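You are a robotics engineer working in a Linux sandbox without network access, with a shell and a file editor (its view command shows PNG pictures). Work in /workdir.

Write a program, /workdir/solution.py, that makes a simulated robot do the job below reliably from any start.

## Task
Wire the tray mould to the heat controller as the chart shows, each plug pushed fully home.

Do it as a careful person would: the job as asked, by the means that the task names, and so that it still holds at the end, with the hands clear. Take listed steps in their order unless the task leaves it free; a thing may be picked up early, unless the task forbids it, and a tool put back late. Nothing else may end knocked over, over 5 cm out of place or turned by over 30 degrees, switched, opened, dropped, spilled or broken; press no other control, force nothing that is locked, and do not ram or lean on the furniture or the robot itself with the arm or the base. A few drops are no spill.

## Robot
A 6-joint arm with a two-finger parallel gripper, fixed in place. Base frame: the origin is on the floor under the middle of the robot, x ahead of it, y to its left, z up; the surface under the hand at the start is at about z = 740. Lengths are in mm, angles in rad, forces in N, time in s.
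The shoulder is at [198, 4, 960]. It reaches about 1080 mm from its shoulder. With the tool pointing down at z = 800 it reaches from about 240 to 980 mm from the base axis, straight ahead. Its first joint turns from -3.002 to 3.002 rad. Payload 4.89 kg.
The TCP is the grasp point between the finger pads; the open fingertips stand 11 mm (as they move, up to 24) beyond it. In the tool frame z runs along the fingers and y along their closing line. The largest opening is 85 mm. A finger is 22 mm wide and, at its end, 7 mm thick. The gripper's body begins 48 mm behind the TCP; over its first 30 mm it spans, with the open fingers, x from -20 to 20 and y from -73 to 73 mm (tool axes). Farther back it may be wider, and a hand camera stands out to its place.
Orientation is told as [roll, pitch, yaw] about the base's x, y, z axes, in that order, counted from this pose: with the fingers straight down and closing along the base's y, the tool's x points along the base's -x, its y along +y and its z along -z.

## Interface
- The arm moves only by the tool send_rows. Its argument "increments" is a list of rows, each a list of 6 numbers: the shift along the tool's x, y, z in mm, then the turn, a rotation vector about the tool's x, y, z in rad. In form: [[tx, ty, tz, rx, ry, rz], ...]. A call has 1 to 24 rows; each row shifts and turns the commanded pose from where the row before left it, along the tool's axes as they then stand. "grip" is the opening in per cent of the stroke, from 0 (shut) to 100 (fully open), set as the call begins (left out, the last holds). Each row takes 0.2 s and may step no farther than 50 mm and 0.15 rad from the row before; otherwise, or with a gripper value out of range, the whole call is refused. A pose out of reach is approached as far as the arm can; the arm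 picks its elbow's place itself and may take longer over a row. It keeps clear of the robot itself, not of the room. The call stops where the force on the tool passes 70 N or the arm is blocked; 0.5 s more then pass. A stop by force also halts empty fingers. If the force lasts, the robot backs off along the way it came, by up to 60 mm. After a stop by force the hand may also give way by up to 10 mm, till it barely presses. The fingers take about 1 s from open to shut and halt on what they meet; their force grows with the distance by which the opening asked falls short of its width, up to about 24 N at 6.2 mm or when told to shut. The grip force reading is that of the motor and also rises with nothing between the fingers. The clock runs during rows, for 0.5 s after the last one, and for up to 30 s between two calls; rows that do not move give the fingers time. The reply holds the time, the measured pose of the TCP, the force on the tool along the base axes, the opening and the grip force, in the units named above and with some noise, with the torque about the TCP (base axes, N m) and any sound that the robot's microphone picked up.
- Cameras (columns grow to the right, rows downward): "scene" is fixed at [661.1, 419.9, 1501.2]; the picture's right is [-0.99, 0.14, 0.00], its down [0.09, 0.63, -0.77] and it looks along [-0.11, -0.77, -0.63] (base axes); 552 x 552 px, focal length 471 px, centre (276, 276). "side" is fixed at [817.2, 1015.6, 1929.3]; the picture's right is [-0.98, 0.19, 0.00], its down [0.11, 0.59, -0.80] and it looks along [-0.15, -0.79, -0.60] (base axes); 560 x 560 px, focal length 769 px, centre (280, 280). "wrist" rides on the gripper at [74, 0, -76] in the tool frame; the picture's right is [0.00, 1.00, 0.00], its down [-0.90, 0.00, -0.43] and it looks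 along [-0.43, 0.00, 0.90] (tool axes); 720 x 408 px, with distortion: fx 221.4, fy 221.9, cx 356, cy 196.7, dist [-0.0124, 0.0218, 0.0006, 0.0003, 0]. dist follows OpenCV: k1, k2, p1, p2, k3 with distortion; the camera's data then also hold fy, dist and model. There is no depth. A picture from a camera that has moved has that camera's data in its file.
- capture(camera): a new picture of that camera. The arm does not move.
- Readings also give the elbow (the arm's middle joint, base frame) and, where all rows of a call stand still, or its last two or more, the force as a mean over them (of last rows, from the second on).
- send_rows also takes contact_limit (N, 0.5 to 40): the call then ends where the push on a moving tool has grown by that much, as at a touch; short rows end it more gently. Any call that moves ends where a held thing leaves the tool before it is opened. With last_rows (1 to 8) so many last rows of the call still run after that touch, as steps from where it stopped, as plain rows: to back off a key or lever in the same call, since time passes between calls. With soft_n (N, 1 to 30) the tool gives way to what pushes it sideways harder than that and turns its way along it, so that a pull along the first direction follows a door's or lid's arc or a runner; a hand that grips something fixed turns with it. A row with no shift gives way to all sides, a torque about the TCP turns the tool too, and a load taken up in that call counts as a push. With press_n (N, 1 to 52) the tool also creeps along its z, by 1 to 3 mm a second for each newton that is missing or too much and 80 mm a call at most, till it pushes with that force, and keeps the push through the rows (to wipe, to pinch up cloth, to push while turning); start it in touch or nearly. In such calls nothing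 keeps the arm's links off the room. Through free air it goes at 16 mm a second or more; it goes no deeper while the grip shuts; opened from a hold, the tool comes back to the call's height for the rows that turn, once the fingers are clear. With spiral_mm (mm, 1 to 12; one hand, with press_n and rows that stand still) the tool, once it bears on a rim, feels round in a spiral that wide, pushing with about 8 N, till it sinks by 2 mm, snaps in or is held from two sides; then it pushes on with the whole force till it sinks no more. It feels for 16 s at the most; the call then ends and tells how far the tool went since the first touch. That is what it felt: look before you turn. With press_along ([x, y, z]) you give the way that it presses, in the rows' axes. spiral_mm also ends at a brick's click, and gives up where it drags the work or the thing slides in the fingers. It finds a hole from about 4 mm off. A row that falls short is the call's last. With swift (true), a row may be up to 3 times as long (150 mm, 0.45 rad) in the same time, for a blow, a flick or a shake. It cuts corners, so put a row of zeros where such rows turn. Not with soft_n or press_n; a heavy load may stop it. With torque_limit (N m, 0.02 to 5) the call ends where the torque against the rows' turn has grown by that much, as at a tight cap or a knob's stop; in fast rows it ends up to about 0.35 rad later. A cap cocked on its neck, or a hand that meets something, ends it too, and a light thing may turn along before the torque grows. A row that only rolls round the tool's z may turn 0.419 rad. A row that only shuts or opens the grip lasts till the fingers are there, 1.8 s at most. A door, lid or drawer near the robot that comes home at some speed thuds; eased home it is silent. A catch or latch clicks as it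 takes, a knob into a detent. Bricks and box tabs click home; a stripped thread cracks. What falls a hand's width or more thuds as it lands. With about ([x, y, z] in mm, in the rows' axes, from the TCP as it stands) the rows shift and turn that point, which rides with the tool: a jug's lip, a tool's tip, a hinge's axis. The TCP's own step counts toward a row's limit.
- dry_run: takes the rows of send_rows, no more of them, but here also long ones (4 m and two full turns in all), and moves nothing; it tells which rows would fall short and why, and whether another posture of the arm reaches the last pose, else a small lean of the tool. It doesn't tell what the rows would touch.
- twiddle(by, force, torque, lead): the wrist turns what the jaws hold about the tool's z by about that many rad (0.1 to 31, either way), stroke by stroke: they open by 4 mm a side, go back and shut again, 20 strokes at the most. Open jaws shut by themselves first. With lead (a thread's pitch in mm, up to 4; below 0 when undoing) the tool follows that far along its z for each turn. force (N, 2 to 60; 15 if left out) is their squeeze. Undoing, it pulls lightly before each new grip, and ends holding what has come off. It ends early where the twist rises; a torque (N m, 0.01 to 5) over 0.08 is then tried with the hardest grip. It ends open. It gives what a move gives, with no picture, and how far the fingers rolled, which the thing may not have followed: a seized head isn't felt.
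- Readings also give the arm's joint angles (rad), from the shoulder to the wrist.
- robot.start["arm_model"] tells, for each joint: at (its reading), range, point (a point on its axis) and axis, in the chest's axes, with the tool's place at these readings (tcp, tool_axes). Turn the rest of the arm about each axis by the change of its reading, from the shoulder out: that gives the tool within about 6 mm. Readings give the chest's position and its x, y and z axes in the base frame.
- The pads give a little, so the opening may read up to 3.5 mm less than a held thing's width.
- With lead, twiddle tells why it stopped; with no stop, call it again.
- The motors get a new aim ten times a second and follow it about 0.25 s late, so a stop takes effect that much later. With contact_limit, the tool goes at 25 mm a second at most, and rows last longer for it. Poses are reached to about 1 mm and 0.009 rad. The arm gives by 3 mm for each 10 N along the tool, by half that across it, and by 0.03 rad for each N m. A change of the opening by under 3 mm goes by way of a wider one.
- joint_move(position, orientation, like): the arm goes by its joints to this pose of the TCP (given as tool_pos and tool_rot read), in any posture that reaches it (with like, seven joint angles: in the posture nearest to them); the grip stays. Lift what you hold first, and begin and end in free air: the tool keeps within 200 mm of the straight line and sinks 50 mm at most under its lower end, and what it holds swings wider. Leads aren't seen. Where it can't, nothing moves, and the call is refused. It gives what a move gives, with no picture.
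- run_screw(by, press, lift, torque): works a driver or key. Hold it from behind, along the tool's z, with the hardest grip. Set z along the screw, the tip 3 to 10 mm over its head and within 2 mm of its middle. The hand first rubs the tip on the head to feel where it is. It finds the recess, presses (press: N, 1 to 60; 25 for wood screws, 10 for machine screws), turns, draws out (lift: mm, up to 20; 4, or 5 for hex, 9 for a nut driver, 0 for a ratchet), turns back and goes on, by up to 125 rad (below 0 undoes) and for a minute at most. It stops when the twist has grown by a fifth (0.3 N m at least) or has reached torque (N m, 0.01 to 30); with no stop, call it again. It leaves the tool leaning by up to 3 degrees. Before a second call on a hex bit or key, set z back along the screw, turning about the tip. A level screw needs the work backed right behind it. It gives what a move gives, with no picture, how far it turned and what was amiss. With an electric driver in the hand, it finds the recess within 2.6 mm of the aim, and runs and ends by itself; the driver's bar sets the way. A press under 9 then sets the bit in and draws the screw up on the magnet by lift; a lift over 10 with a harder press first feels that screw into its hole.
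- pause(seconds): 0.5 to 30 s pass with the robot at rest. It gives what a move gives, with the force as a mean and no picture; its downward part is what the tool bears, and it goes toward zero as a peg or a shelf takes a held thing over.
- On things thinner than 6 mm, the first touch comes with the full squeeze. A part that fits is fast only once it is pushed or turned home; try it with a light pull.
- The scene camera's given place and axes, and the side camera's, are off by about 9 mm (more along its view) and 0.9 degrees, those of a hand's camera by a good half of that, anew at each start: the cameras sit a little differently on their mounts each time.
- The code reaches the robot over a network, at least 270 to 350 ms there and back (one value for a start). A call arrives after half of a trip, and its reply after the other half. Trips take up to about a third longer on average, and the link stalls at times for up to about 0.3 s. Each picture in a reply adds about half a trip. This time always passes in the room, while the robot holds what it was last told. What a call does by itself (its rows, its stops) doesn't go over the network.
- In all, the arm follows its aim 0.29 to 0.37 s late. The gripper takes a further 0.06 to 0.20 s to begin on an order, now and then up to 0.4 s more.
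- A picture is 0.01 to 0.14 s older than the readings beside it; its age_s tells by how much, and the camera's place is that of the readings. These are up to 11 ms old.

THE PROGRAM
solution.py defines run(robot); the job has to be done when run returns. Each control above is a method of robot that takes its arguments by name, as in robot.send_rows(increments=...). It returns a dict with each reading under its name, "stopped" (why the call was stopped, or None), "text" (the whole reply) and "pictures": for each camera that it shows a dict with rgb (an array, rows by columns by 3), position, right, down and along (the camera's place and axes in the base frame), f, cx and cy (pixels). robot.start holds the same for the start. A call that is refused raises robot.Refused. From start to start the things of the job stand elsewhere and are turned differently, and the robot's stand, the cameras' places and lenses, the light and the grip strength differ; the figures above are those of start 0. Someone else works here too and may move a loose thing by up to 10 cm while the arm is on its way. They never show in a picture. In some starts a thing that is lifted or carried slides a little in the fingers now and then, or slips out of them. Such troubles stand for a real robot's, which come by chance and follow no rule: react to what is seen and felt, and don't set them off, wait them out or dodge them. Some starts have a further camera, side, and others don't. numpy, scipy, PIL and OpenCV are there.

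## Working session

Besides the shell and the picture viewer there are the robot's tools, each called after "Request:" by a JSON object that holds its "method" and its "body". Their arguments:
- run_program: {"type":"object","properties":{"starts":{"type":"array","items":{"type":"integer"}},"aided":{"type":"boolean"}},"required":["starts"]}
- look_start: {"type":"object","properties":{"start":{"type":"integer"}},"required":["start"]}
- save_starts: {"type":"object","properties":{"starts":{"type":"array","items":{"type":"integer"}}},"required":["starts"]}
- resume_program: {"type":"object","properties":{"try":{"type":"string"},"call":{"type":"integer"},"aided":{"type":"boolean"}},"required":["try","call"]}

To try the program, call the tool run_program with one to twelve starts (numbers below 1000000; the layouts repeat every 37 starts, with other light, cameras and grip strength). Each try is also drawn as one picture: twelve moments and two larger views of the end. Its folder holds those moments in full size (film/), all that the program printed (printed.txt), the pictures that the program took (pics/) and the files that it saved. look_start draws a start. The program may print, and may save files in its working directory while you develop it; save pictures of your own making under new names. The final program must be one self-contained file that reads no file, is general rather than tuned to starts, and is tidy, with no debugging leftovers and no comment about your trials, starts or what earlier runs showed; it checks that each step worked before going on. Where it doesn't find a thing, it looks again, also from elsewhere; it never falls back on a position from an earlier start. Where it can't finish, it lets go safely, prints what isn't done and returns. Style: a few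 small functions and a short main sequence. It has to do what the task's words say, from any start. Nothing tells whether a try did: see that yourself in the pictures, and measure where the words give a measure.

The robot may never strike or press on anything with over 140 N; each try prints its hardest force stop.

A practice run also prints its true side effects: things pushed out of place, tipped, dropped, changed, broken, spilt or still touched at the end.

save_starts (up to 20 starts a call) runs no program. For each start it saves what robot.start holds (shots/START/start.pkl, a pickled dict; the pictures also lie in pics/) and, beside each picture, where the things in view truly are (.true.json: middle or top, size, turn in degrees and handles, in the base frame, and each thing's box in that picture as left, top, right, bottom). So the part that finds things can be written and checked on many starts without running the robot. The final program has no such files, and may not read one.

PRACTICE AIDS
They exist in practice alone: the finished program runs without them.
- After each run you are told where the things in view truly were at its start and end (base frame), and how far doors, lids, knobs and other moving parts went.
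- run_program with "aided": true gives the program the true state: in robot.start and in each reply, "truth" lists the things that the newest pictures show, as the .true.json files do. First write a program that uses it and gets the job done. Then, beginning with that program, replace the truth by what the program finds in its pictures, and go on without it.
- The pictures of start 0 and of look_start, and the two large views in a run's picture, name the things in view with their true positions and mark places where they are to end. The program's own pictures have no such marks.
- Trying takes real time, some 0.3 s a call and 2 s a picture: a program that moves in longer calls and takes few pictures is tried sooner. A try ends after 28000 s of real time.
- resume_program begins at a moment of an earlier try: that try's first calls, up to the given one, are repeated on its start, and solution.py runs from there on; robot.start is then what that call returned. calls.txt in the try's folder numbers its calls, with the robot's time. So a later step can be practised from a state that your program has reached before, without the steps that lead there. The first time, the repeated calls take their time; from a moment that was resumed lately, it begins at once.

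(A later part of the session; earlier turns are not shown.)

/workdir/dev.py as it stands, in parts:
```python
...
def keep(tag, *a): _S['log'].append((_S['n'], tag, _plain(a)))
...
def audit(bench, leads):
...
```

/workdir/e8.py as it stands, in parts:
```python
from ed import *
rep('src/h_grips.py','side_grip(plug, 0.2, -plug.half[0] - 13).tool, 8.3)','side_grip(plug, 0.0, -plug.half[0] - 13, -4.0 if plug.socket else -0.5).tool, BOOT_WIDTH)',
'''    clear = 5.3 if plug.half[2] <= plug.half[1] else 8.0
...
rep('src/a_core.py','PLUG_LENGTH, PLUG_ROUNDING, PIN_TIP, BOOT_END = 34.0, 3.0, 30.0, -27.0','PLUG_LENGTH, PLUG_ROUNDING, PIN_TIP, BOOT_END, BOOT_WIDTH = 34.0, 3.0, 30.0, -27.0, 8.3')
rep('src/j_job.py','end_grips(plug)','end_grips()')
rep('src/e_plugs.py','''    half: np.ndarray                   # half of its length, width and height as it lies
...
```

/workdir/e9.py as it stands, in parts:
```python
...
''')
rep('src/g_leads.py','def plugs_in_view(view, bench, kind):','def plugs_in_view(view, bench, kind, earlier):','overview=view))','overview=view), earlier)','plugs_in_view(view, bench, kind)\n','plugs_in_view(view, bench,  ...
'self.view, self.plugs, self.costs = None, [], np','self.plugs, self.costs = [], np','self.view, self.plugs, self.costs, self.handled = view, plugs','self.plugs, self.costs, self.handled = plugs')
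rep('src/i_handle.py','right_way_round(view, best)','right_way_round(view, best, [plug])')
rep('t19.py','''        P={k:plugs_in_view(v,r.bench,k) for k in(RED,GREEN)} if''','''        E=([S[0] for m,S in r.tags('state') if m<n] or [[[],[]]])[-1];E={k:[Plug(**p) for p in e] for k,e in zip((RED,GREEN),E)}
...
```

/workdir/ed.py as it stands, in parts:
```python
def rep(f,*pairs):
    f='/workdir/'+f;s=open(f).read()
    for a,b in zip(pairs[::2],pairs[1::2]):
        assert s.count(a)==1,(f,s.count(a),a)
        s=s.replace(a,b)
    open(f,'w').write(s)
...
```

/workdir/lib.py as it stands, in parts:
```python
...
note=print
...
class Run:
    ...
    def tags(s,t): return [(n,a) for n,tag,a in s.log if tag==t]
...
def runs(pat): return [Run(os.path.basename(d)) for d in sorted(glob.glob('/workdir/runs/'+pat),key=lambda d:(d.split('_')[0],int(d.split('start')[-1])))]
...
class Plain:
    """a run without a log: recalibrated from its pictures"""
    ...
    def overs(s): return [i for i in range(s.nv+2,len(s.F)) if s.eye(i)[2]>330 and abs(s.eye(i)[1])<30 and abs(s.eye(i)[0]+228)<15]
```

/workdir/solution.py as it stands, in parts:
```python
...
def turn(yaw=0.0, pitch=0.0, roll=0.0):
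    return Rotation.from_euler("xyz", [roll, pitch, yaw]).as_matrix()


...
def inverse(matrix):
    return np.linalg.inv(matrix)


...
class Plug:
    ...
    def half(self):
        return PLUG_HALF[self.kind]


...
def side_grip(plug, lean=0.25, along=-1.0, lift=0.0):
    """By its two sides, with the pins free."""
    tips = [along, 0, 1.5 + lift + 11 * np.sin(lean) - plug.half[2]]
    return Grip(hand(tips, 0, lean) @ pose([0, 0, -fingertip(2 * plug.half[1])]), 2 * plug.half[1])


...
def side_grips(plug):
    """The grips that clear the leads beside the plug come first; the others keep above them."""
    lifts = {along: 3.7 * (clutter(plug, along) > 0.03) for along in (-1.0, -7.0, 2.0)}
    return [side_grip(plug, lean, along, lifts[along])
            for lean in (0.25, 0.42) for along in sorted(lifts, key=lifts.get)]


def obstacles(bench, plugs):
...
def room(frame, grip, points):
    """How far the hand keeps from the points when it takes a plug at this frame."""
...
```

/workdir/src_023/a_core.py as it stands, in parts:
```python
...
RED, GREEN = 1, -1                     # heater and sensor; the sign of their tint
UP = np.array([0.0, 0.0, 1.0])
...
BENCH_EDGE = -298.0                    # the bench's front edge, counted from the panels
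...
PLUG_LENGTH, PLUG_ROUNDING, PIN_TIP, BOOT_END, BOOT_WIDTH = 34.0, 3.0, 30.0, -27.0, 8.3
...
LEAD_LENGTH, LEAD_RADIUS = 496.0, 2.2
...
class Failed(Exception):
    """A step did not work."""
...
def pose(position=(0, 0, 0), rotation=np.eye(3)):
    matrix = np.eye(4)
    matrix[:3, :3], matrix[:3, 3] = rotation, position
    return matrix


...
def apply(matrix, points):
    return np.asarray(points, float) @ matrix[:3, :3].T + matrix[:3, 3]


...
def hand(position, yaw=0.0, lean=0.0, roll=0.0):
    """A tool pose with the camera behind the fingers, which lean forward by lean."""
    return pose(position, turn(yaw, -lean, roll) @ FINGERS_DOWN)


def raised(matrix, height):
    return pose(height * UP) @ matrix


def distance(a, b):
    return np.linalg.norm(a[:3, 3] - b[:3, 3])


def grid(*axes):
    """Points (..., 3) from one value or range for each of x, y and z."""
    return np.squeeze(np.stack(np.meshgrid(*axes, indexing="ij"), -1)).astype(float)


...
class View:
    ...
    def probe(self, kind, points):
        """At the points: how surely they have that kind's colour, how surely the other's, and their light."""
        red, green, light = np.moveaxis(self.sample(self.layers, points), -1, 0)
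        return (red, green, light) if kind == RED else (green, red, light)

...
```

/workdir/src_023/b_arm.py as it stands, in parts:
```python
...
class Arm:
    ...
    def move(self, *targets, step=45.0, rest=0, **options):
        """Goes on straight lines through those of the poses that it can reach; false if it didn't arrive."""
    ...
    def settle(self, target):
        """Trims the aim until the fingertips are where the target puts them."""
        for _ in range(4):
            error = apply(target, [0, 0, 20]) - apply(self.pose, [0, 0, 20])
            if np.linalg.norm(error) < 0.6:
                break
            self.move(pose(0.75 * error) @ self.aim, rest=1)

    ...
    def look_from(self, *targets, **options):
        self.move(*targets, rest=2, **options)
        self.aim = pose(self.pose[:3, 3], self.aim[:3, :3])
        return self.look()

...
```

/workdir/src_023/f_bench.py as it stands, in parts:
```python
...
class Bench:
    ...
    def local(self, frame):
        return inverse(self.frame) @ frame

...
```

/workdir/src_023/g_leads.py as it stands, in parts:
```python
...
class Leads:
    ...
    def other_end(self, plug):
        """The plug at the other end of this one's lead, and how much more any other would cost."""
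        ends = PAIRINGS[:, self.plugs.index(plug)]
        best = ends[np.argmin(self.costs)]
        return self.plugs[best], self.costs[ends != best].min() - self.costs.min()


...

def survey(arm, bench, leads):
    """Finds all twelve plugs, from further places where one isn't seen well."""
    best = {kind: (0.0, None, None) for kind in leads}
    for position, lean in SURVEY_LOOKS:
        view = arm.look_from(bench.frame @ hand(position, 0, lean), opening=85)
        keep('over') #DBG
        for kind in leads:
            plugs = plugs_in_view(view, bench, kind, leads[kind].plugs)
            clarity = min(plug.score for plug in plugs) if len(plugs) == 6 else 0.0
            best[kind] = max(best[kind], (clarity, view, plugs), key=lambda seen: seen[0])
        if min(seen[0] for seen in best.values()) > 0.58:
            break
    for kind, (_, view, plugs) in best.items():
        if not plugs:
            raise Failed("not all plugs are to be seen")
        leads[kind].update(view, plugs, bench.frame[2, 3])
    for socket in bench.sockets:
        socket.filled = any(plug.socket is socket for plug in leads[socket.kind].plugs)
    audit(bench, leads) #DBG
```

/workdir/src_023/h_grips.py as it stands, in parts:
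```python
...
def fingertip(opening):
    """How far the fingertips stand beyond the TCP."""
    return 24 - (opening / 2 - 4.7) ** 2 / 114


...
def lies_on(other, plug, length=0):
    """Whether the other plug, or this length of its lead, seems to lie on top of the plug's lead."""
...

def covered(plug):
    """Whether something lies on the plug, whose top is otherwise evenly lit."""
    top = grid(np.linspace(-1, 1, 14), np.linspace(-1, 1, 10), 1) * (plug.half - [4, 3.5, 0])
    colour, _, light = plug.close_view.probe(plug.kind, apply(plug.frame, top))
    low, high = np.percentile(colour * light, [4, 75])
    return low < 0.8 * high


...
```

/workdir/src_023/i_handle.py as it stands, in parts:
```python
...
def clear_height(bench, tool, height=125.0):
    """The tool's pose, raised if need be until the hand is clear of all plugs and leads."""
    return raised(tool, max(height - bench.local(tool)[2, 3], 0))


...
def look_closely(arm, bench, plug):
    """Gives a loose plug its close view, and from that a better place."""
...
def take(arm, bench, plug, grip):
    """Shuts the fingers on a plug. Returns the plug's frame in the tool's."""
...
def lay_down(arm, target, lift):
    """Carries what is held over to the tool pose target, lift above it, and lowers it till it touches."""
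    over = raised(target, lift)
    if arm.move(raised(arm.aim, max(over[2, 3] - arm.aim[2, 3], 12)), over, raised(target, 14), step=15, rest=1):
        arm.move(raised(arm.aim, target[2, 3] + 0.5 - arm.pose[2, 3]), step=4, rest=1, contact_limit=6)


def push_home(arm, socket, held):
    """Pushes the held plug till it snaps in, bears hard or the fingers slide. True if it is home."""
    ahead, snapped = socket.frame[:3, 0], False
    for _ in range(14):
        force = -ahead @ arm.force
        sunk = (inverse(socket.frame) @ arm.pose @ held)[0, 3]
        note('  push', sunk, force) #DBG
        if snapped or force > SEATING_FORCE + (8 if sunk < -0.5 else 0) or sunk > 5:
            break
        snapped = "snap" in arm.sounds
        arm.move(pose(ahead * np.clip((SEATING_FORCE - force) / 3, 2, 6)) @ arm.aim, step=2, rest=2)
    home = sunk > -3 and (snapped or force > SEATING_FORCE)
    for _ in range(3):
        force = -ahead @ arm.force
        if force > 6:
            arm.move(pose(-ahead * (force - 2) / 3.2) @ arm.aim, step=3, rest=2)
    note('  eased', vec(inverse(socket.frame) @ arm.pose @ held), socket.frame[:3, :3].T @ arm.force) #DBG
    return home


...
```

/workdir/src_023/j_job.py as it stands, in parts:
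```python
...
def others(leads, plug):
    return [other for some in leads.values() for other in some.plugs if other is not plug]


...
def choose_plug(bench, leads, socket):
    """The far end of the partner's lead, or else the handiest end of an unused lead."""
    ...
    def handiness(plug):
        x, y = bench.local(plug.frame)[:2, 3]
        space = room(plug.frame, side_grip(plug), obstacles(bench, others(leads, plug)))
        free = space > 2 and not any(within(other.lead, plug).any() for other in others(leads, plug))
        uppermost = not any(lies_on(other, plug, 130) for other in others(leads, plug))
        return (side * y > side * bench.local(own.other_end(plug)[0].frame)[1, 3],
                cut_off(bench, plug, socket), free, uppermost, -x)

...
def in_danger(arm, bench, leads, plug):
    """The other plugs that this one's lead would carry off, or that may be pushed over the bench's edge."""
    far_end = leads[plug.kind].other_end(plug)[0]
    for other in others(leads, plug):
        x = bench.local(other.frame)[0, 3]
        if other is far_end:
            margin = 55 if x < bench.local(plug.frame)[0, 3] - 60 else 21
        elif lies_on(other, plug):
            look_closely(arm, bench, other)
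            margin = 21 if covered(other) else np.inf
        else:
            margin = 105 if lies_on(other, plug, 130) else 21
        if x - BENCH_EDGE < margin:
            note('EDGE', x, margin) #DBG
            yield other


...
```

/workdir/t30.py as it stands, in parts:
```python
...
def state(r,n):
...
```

View /workdir/v/a.png

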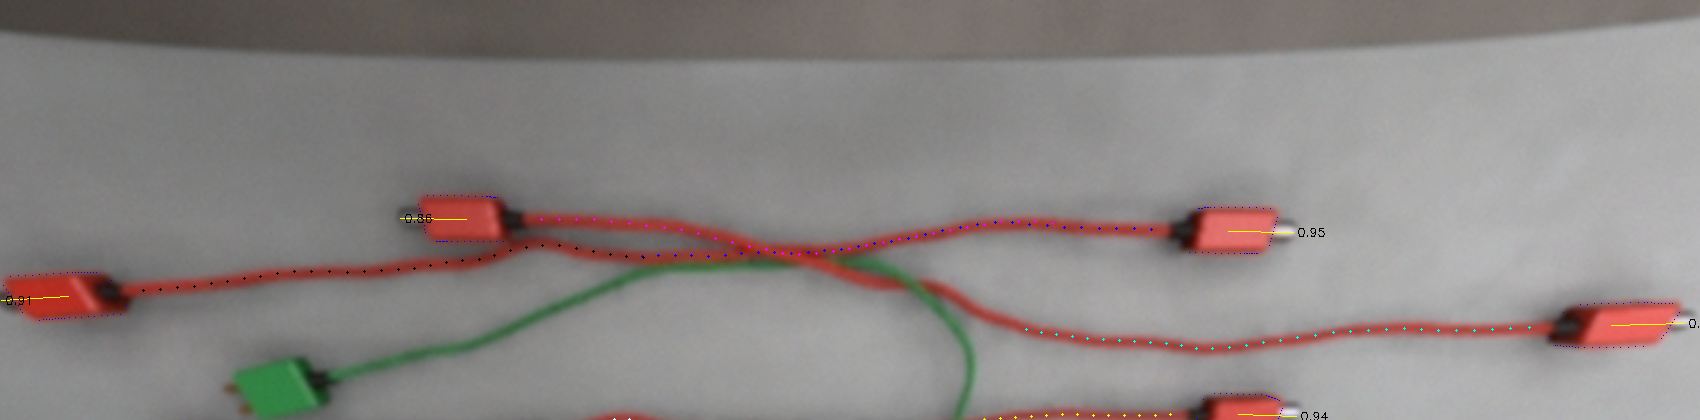

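```bash
cd /workdir && python - <<'E'
from ed import *
rep('src/g_leads.py','''    """Finds all twelve plugs, from further places where one isn't seen well."""''','''    """Finds all twelve plugs, from further places where one isn't seen well. False if one is missing."""''',
'''    for kind, (_, view, plugs) in best.items():
        if not plugs:
            raise Failed("not all plugs are to be seen")
        leads''','''    if not all(plugs for _, _, plugs in best.values()):
        return False
    for kind, (_, view, plugs) in best.items():
        leads''','''    audit(bench, leads) #DBG
''','''    audit(bench, leads) #DBG
    return True


def overhangs(view, bench):
    """Places and inward headings, on the bench, of the leads whose end runs off its front edge."""
    points = grid(BENCH_EDGE + np.arange(-12, 27, 1.5), np.arange(-560, 560, 1.5), LEAD_RADIUS)
    for kind in (RED, GREEN):
        parts, count = ndimage.label(view.probe(kind, apply(bench.frame, points))[0] > 0.5, np.ones((3, 3)))
        for part in (parts == label for label in range(1, count + 1)):
            if part[0].any() and ndimage.label(part[-1])[1] == 1:
                inner, outer = (points[row][part[row]].mean(0) for row in (-1, -14))
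                yield (inner + outer) / 2, np.arctan2(inner[1] - outer[1], inner[0] - outer[0])
''')
rep('src/i_handle.py','''def push_home(''','''def haul_in(arm, bench):
    """If a plug hangs over the bench's front edge, lifts it back by its lead and lays that along the bench."""
    view = arm.look_from(bench.frame @ hand([BENCH_EDGE + 70, 0, 280], 0, 0.3), opening=22)
    keep('edge') #DBG
    for place, yaw in itertools.islice(overhangs(view, bench), 1):
        note('HAUL', place, yaw) #DBG
        tool = bench.frame @ hand(place + fingertip(0) * UP, yaw)
        laid = bench.frame @ hand(place + [100, 0, fingertip(0) + 6], np.copysign(np.pi / 2, yaw))
        arm.move(clear_height(bench, tool), raised(tool, 20), rest=2)
        arm.settle(raised(tool, 20))
        arm.move(raised(arm.aim, -21.5), step=4, rest=1, contact_limit=6)
        arm.move(opening=0, rest=2)
        note('pinched', arm.reading['gripper_width'], bench.local(arm.pose)[:3, 3], arm.force) #DBG
        if 0.5 < arm.reading["gripper_width"] < BOOT_WIDTH + 3:
            lay_down(arm, laid, 150)
            note('laid', arm.reading['gripper_width'], bench.local(arm.pose)[:3, 3], arm.force) #DBG


def push_home(''')
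rep('src/h_grips.py','''def covered(plug):''','''def swept_by(other, plug):
    """Whether the other plug lies just in front of this one's lead, where its slack will bulge out."""
    gaps = other.frame[:3, 3] - plug.lead[len(plug.lead) // 4:]
    return ((np.linalg.norm(gaps, axis=1) < 30) & (gaps @ plug.overview.pose[:3, 1] < -5)).any()


def covered(plug):''')
rep('src/j_job.py','''            survey(arm, bench, leads)
''','''            if not survey(arm, bench, leads):
                haul_in(arm, bench)
                raise Failed("not all plugs are to be seen")
''','''        uppermost = not any(lies_on(other, plug, 130) for other in others(leads, plug))''',
'''        uppermost = not any(lies_on(other, plug, 130) for other in others(leads, plug)
                            if distance(other.frame, plug.frame) < 300)''',
'''105 if lies_on(other, plug, 130) else 21''','''105 if lies_on(other, plug, 130) or swept_by(bench, other, plug) else 21''')
rep('src/h_grips.py','def swept_by(other, plug):','def swept_by(bench, other, plug):','plug.overview.pose[:3, 1] < -5','bench.frame[:3, 0] < -5')
E
cat > t34.py <<'E'
from t30 import *
import lib
lib.note=lambda *a:None
for r in runs('01[589]_*')+runs('020_*'):
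    S=[n for n,_ in r.tags('state')]
    for n,m in zip(S,S[1:]):
        try: leads,v,s=state(r,n);w=choose_plug(r.bench,leads,s)
        except (StopIteration,Failed,TypeError): continue
        fe=leads[w.kind].other_end(w)[0]
        for o in others(leads,w):
            x=r.bench.local(o.frame)[0,3]
            if o is not fe and x-BENCH_EDGE<105 and swept_by(r.bench,o,w) and not lies_on(o,w,130):
                nxt=[p for L in dict(r.tags('state'))[m][0] for p in L if p['kind']==o.kind];q=min(nxt,key=lambda p:distance(p['frame'],o.frame))
                print(r.name,n,s.name,r.bench.local(w.frame)[:2,3].round(),'other',r.bench.local(o.frame)[:2,3].round(),'->',r.bench.local(q['frame'])[:2,3].round())
        H=list(overhangs(v,r.bench))
        if H: print(r.name,n,'OVERHANG',H)
for name in ('023_start186','016_start108'):
    r=Plain(name);print(name,list(overhangs(r.view(r.overs()[-1]),r.bench)))
r=Run('018_start99');print([list(overhangs(r.view(n),r.bench)) for n,_ in r.tags('over')[-5:]])
E
python t34.py; cat hooks2.py
```

```text
015_start58 88 OVERHANG [(array([-282.25,  -16.25,    2.2 ]), np.float64(-0.7454194762741583))]
015_start58 296 HC [ -96. -197.] other [-204. -189.] -> [-204. -189.]
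015_start70 38 S3 [-232.  353.] other [-250.  216.] -> [-250.  217.]
018_start84 129 HB [-190. -390.] other [-204. -261.] -> [-203. -260.]
018_start89 38 S3 [-207.  299.] other [-234.  208.] -> [-234.  208.]
018_start92 46 S3 [-205.  286.] other [-230.  201.] -> [-230.  201.]
020_start118 93 OVERHANG [(array([-282.25,    5.88,    2.2 ]), np.float64(-0.8042638494191191)), (array([-282.25,  212.5 ,    2.2 ]), np.float64(0.9453112865556675))]
023_start186 [(array([-282.25,  -44.  ,    2.2 ]), np.float64(0.7454194762741583))]
016_start108 [(array([-282.25,  -65.  ,    2.2 ]), np.float64(0.43240777557053783))]
[[], [], [], [], [(array([-282.25,  -70.25,    2.2 ]), np.float64(0.6055446636049701))]]


import os
_start = int(os.getcwd().split('start')[-1]) if 'start' in os.getcwd() else 0
_guesses = panel_guesses
def panel_guesses(arm):
    skip = len(arm.robot.start['pictures']) if _start % 2 == 0 else 0
    return itertools.islice(_guesses(arm), skip, None)
def wire(arm, bench):
    raise Failed('test only: %s %s' % (' '.join(s.name + s.partner.name for s in bench.mould), (inverse(bench.panels[1]) @ bench.panels[0])[:2, 3]))
```

```bash
cd /workdir && python - <<'E'
from ed import *
rep('src/g_leads.py','np.arange(-12, 27, 1.5)','np.arange(-75, 27, 1.5)','if part[0].any() and ndimage','if points[part][:, 0].min() < BENCH_EDGE - 10 and ndimage')
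rep('src/i_handle.py','hand([BENCH_EDGE + 70, 0, 280], 0, 0.3)','hand([BENCH_EDGE + 70, 0, 280])')
E
cat > hooks3.py <<'E'


# test only: lays one plug over the front edge, so that haul_in gets practice
import os
_advance = advance
def advance(arm, bench, leads, socket):
    s = int(os.getcwd().split('start')[-1])
    if getattr(bench, 'tipped', False) or sum(x.filled for x in bench.sockets) < s % 3:
        return _advance(arm, bench, leads, socket)
    bench.tipped = True
    side = 1 if s % 2 else -1
    P = [p for L in leads.values() for p in L.plugs if not p.socket and side * bench.local(p.frame)[1, 3] > 0
         and room(p.frame, side_grip(p), obstacles(bench, others(leads, p))) > 1]
    plug = min(P, key=lambda p: bench.local(p.frame)[0, 3])
    look_closely(arm, bench, plug)
    leads[plug.kind].handled = leads[plug.kind].plugs.index(plug)
    held = take(arm, bench, plug, side_grips(plug)[0])
    y = bench.local(plug.frame)[1, 3]
    out = 35 + 15 * (s % 4)
    place = bench.frame @ pose([BENCH_EDGE - out, y - side * (out + 20), plug.half[2]], turn(side * 2.1))
    lay_down(arm, place @ inverse(held), 24)
    note('TIPPED', plug.kind, y, out)
E
cat src/*.py hooks3.py dev.py > solution.py && python -c "import solution"
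```

```text
(no output)
```

Request:
{"method": "run_program", "body": {"starts": [223,224,225,226,229,230], "aided": true}}

```text
start 223: the program ran to its end; ended at 379 s after 198 calls; force stops 0; side effects: hw heat lead2 a on the floor; hw heat lead2 b on the floor; picture: runs/024_start223/film.png
truly, at the start (base frame, mm): heater lead middle [556.0, -220.0, 745.0]; heater plug middle [763.0, -44.0, 749.0], turned -45.0 degrees; heater plug middle [345.0, -391.0, 749.0], turned 135.0 degrees; sensor lead middle [498.0, -300.0, 743.0]; sensor plug middle [707.0, -126.0, 747.0], turned -57.0 degrees; sensor plug middle [327.0, -512.0, 746.0], turned 147.0 degrees; heater lead middle [412.0, -347.0, 744.0]; heater plug middle [599.0, -146.0, 749.0], turned -45.0 degrees; heater plug middle [232.0, -554.0, 749.0], turned 142.0 degrees; sensor lead middle [658.0, -356.0, 743.0]; sensor plug middle [848.0, -159.0, 746.0], turned -42.0 degrees; sensor plug middle [474.0, -560.0, 750.0], turned 139.0 degrees; heater lead middle [492.0, -384.0, 744.0]; heater plug middle [679.0, -184.0, 749.0], turned -43.0 degrees; heater plug middle [304.0, -585.0, 749.0], turned 137.0 degrees; sensor lead middle [613.0, -423.0, 744.0]
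truly, at the end (base frame, mm): heater lead middle [583.0, -248.0, 744.0]; heater plug middle [756.0, -41.0, 749.0], turned -28.0 degrees; heater plug middle [379.0, -428.0, 752.0], turned 131.0 degrees; sensor lead middle [470.0, -348.0, 750.0]; sensor plug middle [648.0, -404.0, 782.0], turned -135.0 degrees; sensor plug middle [317.0, -522.0, 746.0], turned 152.0 degrees; heater lead middle [192.0, -405.0, 6.0]; heater plug middle [43.0, -552.0, 9.0], turned -72.0 degrees; heater plug middle [74.0, -272.0, 10.0], turned -93.0 degrees; sensor lead middle [658.0, -356.0, 743.0]; sensor plug middle [848.0, -159.0, 746.0], turned -42.0 degrees; sensor plug middle [474.0, -560.0, 750.0], turned 139.0 degrees; heater lead middle [494.0, -386.0, 744.0]; heater plug middle [693.0, -198.0, 749.0], turned -50.0 degrees; heater plug middle [304.0, -585.0, 749.0], turned 137.0 degrees; sensor lead middle [613.0, -423.0, 744.0]
Looking again, since not all plugs are to be seen.
Looking again, since not all plugs are to be seen.
Looking again, since not all plugs are to be seen.
Looking again, since not all plugs are to be seen.
Looking again, since not all plugs are to be seen.
Looking again, since not all plugs are to be seen.
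Looking again, since not all plugs are to be seen.
Looking again, since not all plugs are to be seen.
The wiring is not done: not all plugs are to be seen; sockets still empty: HA, H3, HB, S2, HC, H2, SA, S1, SB, H1, SC.

start 224: the program ran to its end; ended at 525 s after 283 calls; force stops 0; side effects: none; picture: runs/024_start224/film.png
truly, at the start (base frame, mm): heater lead middle [540.0, 32.0, 744.0]; heater plug middle [541.0, 306.0, 749.0], turned 0.0 degrees; heater plug middle [539.0, -243.0, 749.0], turned 180.0 degrees; sensor lead middle [609.0, 247.0, 743.0]; sensor plug middle [628.0, 520.0, 746.0], turned -4.0 degrees; sensor plug middle [590.0, -26.0, 746.0], turned 176.0 degrees; heater lead middle [645.0, 119.0, 744.0]; heater plug middle [649.0, 393.0, 749.0], turned -1.0 degrees; heater plug middle [640.0, -156.0, 749.0], turned 179.0 degrees; sensor lead middle [682.0, 192.0, 743.0]; sensor plug middle [682.0, 466.0, 746.0], turned 0.0 degrees; sensor plug middle [682.0, -82.0, 746.0], turned -180.0 degrees; heater lead middle [762.0, 51.0, 744.0]; heater plug middle [736.0, 324.0, 749.0], turned 5.0 degrees; heater plug middle [785.0, -222.0, 749.0], turned -177.0 degrees; sensor lead middle [767.0, 254.0, 744.0]
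truly, at the end (base frame, mm): heater lead middle [576.0, 221.0, 750.0]; heater plug middle [537.0, 435.0, 749.0], turned -28.0 degrees; heater plug middle [794.0, 138.0, 782.0], turned -90.0 degrees; sensor lead middle [568.0, 227.0, 703.0]; sensor plug middle [794.0, 222.0, 782.0], turned -90.0 degrees; sensor plug middle [486.0, 229.0, 487.0], turned 86.0 degrees; heater lead middle [645.0, 119.0, 744.0]; heater plug middle [649.0, 393.0, 749.0], turned -1.0 degrees; heater plug middle [640.0, -156.0, 749.0], turned 179.0 degrees; sensor lead middle [682.0, 192.0, 743.0]; sensor plug middle [682.0, 466.0, 746.0], turned 0.0 degrees; sensor plug middle [682.0, -82.0, 746.0], turned -180.0 degrees; heater lead middle [762.0, 51.0, 744.0]; heater plug middle [736.0, 324.0, 749.0], turned 5.0 degrees; heater plug middle [785.0, -222.0, 749.0], turned -177.0 degrees; sensor lead middle [767.0, 254.0, 744.0]
Looking again, since not all plugs are to be seen.
Looking again, since not all plugs are to be seen.
Looking again, since not all plugs are to be seen.
Looking again, since not all plugs are to be seen.
Looking again, since not all plugs are to be seen.
Looking again, since not all plugs are to be seen.
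Looking again, since not all plugs are to be seen.
Looking again, since not all plugs are to be seen.
The wiring is not done: not all plugs are to be seen; sockets still empty: H3, HB, S2, HC, H2, SA, S1, SB, H1, SC.

start 225: the program ran to its end; ended at 289 s after 166 calls; force stops 0; side effects: hw heat lead1 a on the floor; hw heat lead1 b on the floor; picture: runs/024_start225/film.png
truly, at the start (base frame, mm): heater lead middle [486.0, -244.0, 744.0]; heater plug middle [684.0, -54.0, 749.0], turned -46.0 degrees; heater plug middle [289.0, -435.0, 749.0], turned 134.0 degrees; sensor lead middle [463.0, -345.0, 743.0]; sensor plug middle [638.0, -134.0, 746.0], turned -39.0 degrees; sensor plug middle [289.0, -557.0, 746.0], turned 143.0 degrees; heater lead middle [558.0, -284.0, 744.0]; heater plug middle [749.0, -87.0, 749.0], turned -43.0 degrees; heater plug middle [371.0, -484.0, 749.0], turned 139.0 degrees; sensor lead middle [583.0, -311.0, 743.0]; sensor plug middle [776.0, -118.0, 746.0], turned -45.0 degrees; sensor plug middle [389.0, -505.0, 746.0], turned 135.0 degrees; heater lead middle [601.0, -356.0, 744.0]; heater plug middle [791.0, -158.0, 749.0], turned -44.0 degrees; heater plug middle [411.0, -554.0, 749.0], turned 136.0 degrees; sensor lead middle [642.0, -382.0, 743.0]
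truly, at the end (base frame, mm): heater lead middle [254.0, -407.0, 4.0]; heater plug middle [105.0, -633.0, 9.0], turned 139.0 degrees; heater plug middle [335.0, -150.0, 9.0], turned -7.0 degrees; sensor lead middle [463.0, -345.0, 743.0]; sensor plug middle [638.0, -134.0, 746.0], turned -39.0 degrees; sensor plug middle [289.0, -557.0, 746.0], turned 143.0 degrees; heater lead middle [558.0, -284.0, 744.0]; heater plug middle [749.0, -87.0, 749.0], turned -43.0 degrees; heater plug middle [371.0, -484.0, 749.0], turned 139.0 degrees; sensor lead middle [583.0, -311.0, 743.0]; sensor plug middle [776.0, -118.0, 746.0], turned -45.0 degrees; sensor plug middle [389.0, -505.0, 746.0], turned 135.0 degrees; heater lead middle [601.0, -356.0, 744.0]; heater plug middle [791.0, -158.0, 749.0], turned -44.0 degrees; heater plug middle [411.0, -554.0, 749.0], turned 136.0 degrees; sensor lead middle [642.0, -382.0, 743.0]
Looking again, since not all plugs are to be seen.
Looking again, since not all plugs are to be seen.
Looking again, since not all plugs are to be seen.
Looking again, since not all plugs are to be seen.
Looking again, since not all plugs are to be seen.
Looking again, since not all plugs are to be seen.
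Looking again, since not all plugs are to be seen.
Looking again, since not all plugs are to be seen.
The wiring is not done: not all plugs are to be seen; sockets still empty: S3, HA, H3, HB, S2, HC, H2, SA, S1, SB, H1, SC.

start 226: the program ran to its end; ended at 338 s after 189 calls; force stops 0; side effects: hw heat lead1 a on the floor; hw heat lead1 b on the floor; picture: runs/024_start226/film.png
truly, at the start (base frame, mm): heater lead middle [475.0, -367.0, 744.0]; heater plug middle [674.0, -177.0, 749.0], turned -46.0 degrees; heater plug middle [277.0, -556.0, 749.0], turned 134.0 degrees; sensor lead middle [563.0, -362.0, 743.0]; sensor plug middle [757.0, -168.0, 746.0], turned -45.0 degrees; sensor plug middle [369.0, -556.0, 746.0], turned 135.0 degrees; heater lead middle [576.0, -421.0, 744.0]; heater plug middle [761.0, -218.0, 749.0], turned -42.0 degrees; heater plug middle [389.0, -622.0, 749.0], turned 137.0 degrees; sensor lead middle [543.0, -503.0, 743.0]; sensor plug middle [740.0, -312.0, 746.0], turned -47.0 degrees; sensor plug middle [339.0, -684.0, 746.0], turned 121.0 degrees; heater lead middle [631.0, -448.0, 744.0]; heater plug middle [826.0, -255.0, 749.0], turned -45.0 degrees; heater plug middle [436.0, -641.0, 749.0], turned 135.0 degrees; sensor lead middle [675.0, -487.0, 743.0]
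truly, at the end (base frame, mm): heater lead middle [664.0, -158.0, 4.0]; heater plug middle [403.0, -237.0, 9.0], turned 100.0 degrees; heater plug middle [908.0, -35.0, 9.0], turned -60.0 degrees; sensor lead middle [507.0, -431.0, 750.0]; sensor plug middle [718.0, -475.0, 782.0], turned -135.0 degrees; sensor plug middle [334.0, -595.0, 746.0], turned 143.0 degrees; heater lead middle [576.0, -421.0, 744.0]; heater plug middle [761.0, -218.0, 749.0], turned -42.0 degrees; heater plug middle [389.0, -622.0, 749.0], turned 137.0 degrees; sensor lead middle [543.0, -503.0, 743.0]; sensor plug middle [740.0, -312.0, 746.0], turned -47.0 degrees; sensor plug middle [339.0, -684.0, 746.0], turned 121.0 degrees; heater lead middle [631.0, -448.0, 744.0]; heater plug middle [826.0, -255.0, 749.0], turned -45.0 degrees; heater plug middle [436.0, -641.0, 749.0], turned 135.0 degrees; sensor lead middle [675.0, -487.0, 743.0]
Looking again, since not all plugs are to be seen.
Looking again, since not all plugs are to be seen.
Looking again, since not all plugs are to be seen.
Looking again, since not all plugs are to be seen.
Looking again, since not all plugs are to be seen.
Looking again, since not all plugs are to be seen.
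Looking again, since not all plugs are to be seen.
Looking again, since not all plugs are to be seen.
The wiring is not done: not all plugs are to be seen; sockets still empty: HA, H3, HB, S2, HC, H2, SA, S1, SB, H1, SC.

start 229: the program ran to its end; ended at 330 s after 189 calls; force stops 0; side effects: hw heat lead1 a on the floor; hw heat lead1 b on the floor; picture: runs/024_start229/film.png
truly, at the start (base frame, mm): heater lead middle [331.0, 408.0, 744.0]; heater plug middle [122.0, 585.0, 749.0], turned 50.0 degrees; heater plug middle [541.0, 231.0, 749.0], turned -130.0 degrees; sensor lead middle [256.0, 528.0, 743.0]; sensor plug middle [62.0, 721.0, 746.0], turned 45.0 degrees; sensor plug middle [450.0, 334.0, 746.0], turned -135.0 degrees; heater lead middle [288.0, 584.0, 744.0]; heater plug middle [108.0, 792.0, 749.0], turned 41.0 degrees; heater plug middle [467.0, 377.0, 749.0], turned -139.0 degrees; sensor lead middle [382.0, 504.0, 744.0]; sensor plug middle [184.0, 693.0, 749.0], turned 51.0 degrees; sensor plug middle [571.0, 306.0, 746.0], turned -136.0 degrees; heater lead middle [379.0, 586.0, 744.0]; heater plug middle [186.0, 782.0, 749.0], turned 45.0 degrees; heater plug middle [572.0, 391.0, 749.0], turned -135.0 degrees; sensor lead middle [394.0, 635.0, 743.0]
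truly, at the end (base frame, mm): heater lead middle [496.0, 147.0, 7.0]; heater plug middle [712.0, -15.0, 10.0], turned -137.0 degrees; heater plug middle [245.0, 251.0, 9.0], turned 73.0 degrees; sensor lead middle [327.0, 484.0, 750.0]; sensor plug middle [369.0, 683.0, 782.0], turned -45.0 degrees; sensor plug middle [488.0, 299.0, 746.0], turned -136.0 degrees; heater lead middle [288.0, 584.0, 744.0]; heater plug middle [108.0, 792.0, 749.0], turned 41.0 degrees; heater plug middle [467.0, 377.0, 749.0], turned -139.0 degrees; sensor lead middle [382.0, 504.0, 744.0]; sensor plug middle [184.0, 693.0, 749.0], turned 51.0 degrees; sensor plug middle [571.0, 306.0, 746.0], turned -136.0 degrees; heater lead middle [379.0, 586.0, 744.0]; heater plug middle [186.0, 782.0, 749.0], turned 45.0 degrees; heater plug middle [572.0, 391.0, 749.0], turned -135.0 degrees; sensor lead middle [394.0, 635.0, 743.0]
Looking again, since not all plugs are to be seen.
Looking again, since not all plugs are to be seen.
Looking again, since not all plugs are to be seen.
Looking again, since not all plugs are to be seen.
Looking again, since not all plugs are to be seen.
Looking again, since not all plugs are to be seen.
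Looking again, since not all plugs are to be seen.
Looking again, since not all plugs are to be seen.
The wiring is not done: not all plugs are to be seen; sockets still empty: HA, H3, HB, S2, HC, H2, SA, S1, SB, H1, SC.

start 230: the program ran to its end; ended at 556 s after 270 calls; force stops 0; side effects: hw heat lead1 a on the floor; hw heat lead1 b on the floor; hw heat lead2 a on the floor; hw heat lead2 b on the floor; picture: runs/024_start230/film.png
truly, at the start (base frame, mm): heater lead middle [302.0, 469.0, 744.0]; heater plug middle [106.0, 662.0, 749.0], turned 45.0 degrees; heater plug middle [497.0, 276.0, 749.0], turned -135.0 degrees; sensor lead middle [247.0, 593.0, 743.0]; sensor plug middle [46.0, 780.0, 746.0], turned 47.0 degrees; sensor plug middle [438.0, 398.0, 746.0], turned -140.0 degrees; heater lead middle [325.0, 569.0, 744.0]; heater plug middle [128.0, 760.0, 749.0], turned 44.0 degrees; heater plug middle [515.0, 373.0, 749.0], turned -145.0 degrees; sensor lead middle [436.0, 559.0, 743.0]; sensor plug middle [222.0, 724.0, 746.0], turned 42.0 degrees; sensor plug middle [651.0, 392.0, 746.0], turned -136.0 degrees; heater lead middle [417.0, 556.0, 745.0]; heater plug middle [258.0, 774.0, 749.0], turned 46.0 degrees; heater plug middle [591.0, 351.0, 749.0], turned -129.0 degrees; sensor lead middle [430.0, 673.0, 743.0]
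truly, at the end (base frame, mm): heater lead middle [204.0, 429.0, 9.0]; heater plug middle [437.0, 417.0, 9.0], turned 60.0 degrees; heater plug middle [15.0, 406.0, 9.0], turned -166.0 degrees; sensor lead middle [259.0, 546.0, 748.0]; sensor plug middle [405.0, 718.0, 782.0], turned -45.0 degrees; sensor plug middle [354.0, 400.0, 746.0], turned -104.0 degrees; heater lead middle [176.0, 565.0, 5.0]; heater plug middle [158.0, 443.0, 10.0], turned 144.0 degrees; heater plug middle [259.0, 468.0, 9.0], turned -124.0 degrees; sensor lead middle [435.0, 557.0, 743.0]; sensor plug middle [222.0, 724.0, 746.0], turned 42.0 degrees; sensor plug middle [651.0, 392.0, 746.0], turned -136.0 degrees; heater lead middle [392.0, 534.0, 745.0]; heater plug middle [258.0, 764.0, 749.0], turned 13.0 degrees; heater plug middle [592.0, 350.0, 749.0], turned -130.0 degrees; sensor lead middle [434.0, 676.0, 743.0]
Looking again, since not all plugs are to be seen.
Looking again, since not all plugs are to be seen.
Looking again, since not all plugs are to be seen.
Looking again, since not all plugs are to be seen.
Looking again, since not all plugs are to be seen.
Looking again, since not all plugs are to be seen.
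Looking again, since not all plugs are to be seen.
Looking again, since not all plugs are to be seen.
The wiring is not done: not all plugs are to be seen; sockets still empty: H3, HB, S2, HC, H2, SA, S1, SB, H1, SC.
```

```bash
cd /workdir && ls && ls runs | tail -20 && wc -l src/*.py solution_023.py && cat final.py build.sh
```

```text
base.py
build.sh
cal.pkl
dev.py
e1.py
e2.py
e3.py
e4.py
e5.py
e6.py
e7.py
e8.py
e9.py
ed.py
exp1.py
final.py
hooks.py
hooks2.py
hooks3.py
ins.py
lib.py
mem.py
pair.py
pics
runs
sheet.py
shots
solution.py
solution_023.py
src
src_009
src_011
src_015
src_019
src_023
start0
summ.py
t1.py
t10.py
t11.py
t12.py
t13.py
t14.py
t15.py
t16.py
t17.py
t18.py
t19.py
t2.py
t20.py
t21.py
t22.py
t23.py
t24.py
t25.py
t26.py
t27.py
t28.py
t29.py
t3.py
t30.py
t31.py
t32.py
t33.py
t34.py
t4.py
t5.py
t6.py
t7.py
t8.py
t9.py
v
022_start183
022_start184
023_start185
023_start186
023_start187
023_start188
023_start189
023_start190
023_start191
023_start192
023_start194
023_start195
023_start206
023_start211
024_start223
024_start224
024_start225
024_start226
024_start229
024_start230
   170 src/a_core.py
    98 src/b_arm.py
   106 src/c_panels.py
    64 src/d_chart.py
   134 src/e_plugs.py
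    99 src/f_bench.py
   141 src/g_leads.py
   134 src/h_grips.py
   173 src/i_handle.py
   173 src/j_job.py
  1217 solution_023.py
  2509 total
import glob,re,ast
t=''.join(open(f).read() for f in sorted(glob.glob('/workdir/src/*.py')))
t='\n'.join(l for l in t.split('\n') if not l.rstrip().endswith('#DBG'))
t=re.sub(r'\n{4,}','\n\n\n',t).rstrip()+'\n'
open('/workdir/solution.py','w').write(t)
tree=ast.parse(t)
defs=[n.name for n in ast.walk(tree) if isinstance(n,(ast.FunctionDef,ast.ClassDef))]
defs+=[x.id for n in tree.body if isinstance(n,ast.Assign) for tg in n.targets for x in ast.walk(tg) if isinstance(x,ast.Name)]
defs+=[a.asname or a.name for n in tree.body if isinstance(n,(ast.Import,ast.ImportFrom)) for a in n.names]
print('unused',[d for d in defs if len(re.findall(r'\b%s\b'%d,t))<2])
print('lines',t.count('\n'),'long',[(i+1,len(l)) for i,l in enumerate(t.split('\n')) if len(l)>120])
print('dbg',re.findall(r'.*(?:note\(|keep\(|dbg|DBG|truth).*',t))
cd /workdir && cat src/*.py dev.py > solution.py && python -c "import solution"
```

```bash
cd /workdir && diff -r src_023 src; cat hooks3.py
```

```text
diff -r src_023/g_leads.py src/g_leads.py
110c110
<     """Finds all twelve plugs, from further places where one isn't seen well."""
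---
>     """Finds all twelve plugs, from further places where one isn't seen well. False if one is missing."""
120a121,122
>     if not all(plugs for _, _, plugs in best.values()):
>         return False
122,123d123
<         if not plugs:
<             raise Failed("not all plugs are to be seen")
127a128,139
>     return True
> 
> 
> def overhangs(view, bench):
>     """Places and inward headings, on the bench, of the leads whose end runs off its front edge."""
>     points = grid(BENCH_EDGE + np.arange(-75, 27, 1.5), np.arange(-560, 560, 1.5), LEAD_RADIUS)
>     for kind in (RED, GREEN):
>         parts, count = ndimage.label(view.probe(kind, apply(bench.frame, points))[0] > 0.5, np.ones((3, 3)))
>         for part in (parts == label for label in range(1, count + 1)):
>             if points[part][:, 0].min() < BENCH_EDGE - 10 and ndimage.label(part[-1])[1] == 1:
>                 inner, outer = (points[row][part[row]].mean(0) for row in (-1, -14))
>                 yield (inner + outer) / 2, np.arctan2(inner[1] - outer[1], inner[0] - outer[0])
diff -r src_023/h_grips.py src/h_grips.py
90a91,96
> def swept_by(bench, other, plug):
>     """Whether the other plug lies just in front of this one's lead, where its slack will bulge out."""
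>     gaps = other.frame[:3, 3] - plug.lead[len(plug.lead) // 4:]
>     return ((np.linalg.norm(gaps, axis=1) < 30) & (gaps @ bench.frame[:3, 0] < -5)).any()
> 
> 
diff -r src_023/i_handle.py src/i_handle.py
80a81,98
> def haul_in(arm, bench):
>     """If a plug hangs over the bench's front edge, lifts it back by its lead and lays that along the bench."""
>     view = arm.look_from(bench.frame @ hand([BENCH_EDGE + 70, 0, 280]), opening=22)
>     keep('edge') #DBG
>     for place, yaw in itertools.islice(overhangs(view, bench), 1):
>         note('HAUL', place, yaw) #DBG
>         tool = bench.frame @ hand(place + fingertip(0) * UP, yaw)
>         laid = bench.frame @ hand(place + [100, 0, fingertip(0) + 6], np.copysign(np.pi / 2, yaw))
>         arm.move(clear_height(bench, tool), raised(tool, 20), rest=2)
>         arm.settle(raised(tool, 20))
>         arm.move(raised(arm.aim, -21.5), step=4, rest=1, contact_limit=6)
>         arm.move(opening=0, rest=2)
>         note('pinched', arm.reading['gripper_width'], bench.local(arm.pose)[:3, 3], arm.force) #DBG
>         if 0.5 < arm.reading["gripper_width"] < BOOT_WIDTH + 3:
>             lay_down(arm, laid, 150)
>             note('laid', arm.reading['gripper_width'], bench.local(arm.pose)[:3, 3], arm.force) #DBG
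> 
> 
diff -r src_023/j_job.py src/j_job.py
28c28,29
<         uppermost = not any(lies_on(other, plug, 130) for other in others(leads, plug))
---
>         uppermost = not any(lies_on(other, plug, 130) for other in others(leads, plug)
>                             if distance(other.frame, plug.frame) < 300)
57c58
<             margin = 105 if lies_on(other, plug, 130) else 21
---
>             margin = 105 if lies_on(other, plug, 130) or swept_by(bench, other, plug) else 21
142c143,145
<             survey(arm, bench, leads)
---
>             if not survey(arm, bench, leads):
>                 haul_in(arm, bench)
>                 raise Failed("not all plugs are to be seen")


# test only: lays one plug over the front edge, so that haul_in gets practice
import os
_advance = advance
def advance(arm, bench, leads, socket):
    s = int(os.getcwd().split('start')[-1])
    if getattr(bench, 'tipped', False) or sum(x.filled for x in bench.sockets) < s % 3:
        return _advance(arm, bench, leads, socket)
    bench.tipped = True
    side = 1 if s % 2 else -1
    P = [p for L in leads.values() for p in L.plugs if not p.socket and side * bench.local(p.frame)[1, 3] > 0
         and room(p.frame, side_grip(p), obstacles(bench, others(leads, p))) > 1]
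    plug = min(P, key=lambda p: bench.local(p.frame)[0, 3])
    look_closely(arm, bench, plug)
    leads[plug.kind].handled = leads[plug.kind].plugs.index(plug)
    held = take(arm, bench, plug, side_grips(plug)[0])
    y = bench.local(plug.frame)[1, 3]
    out = 35 + 15 * (s % 4)
    place = bench.frame @ pose([BENCH_EDGE - out, y - side * (out + 20), plug.half[2]], turn(side * 2.1))
    lay_down(arm, place @ inverse(held), 24)
    note('TIPPED', plug.kind, y, out)
```

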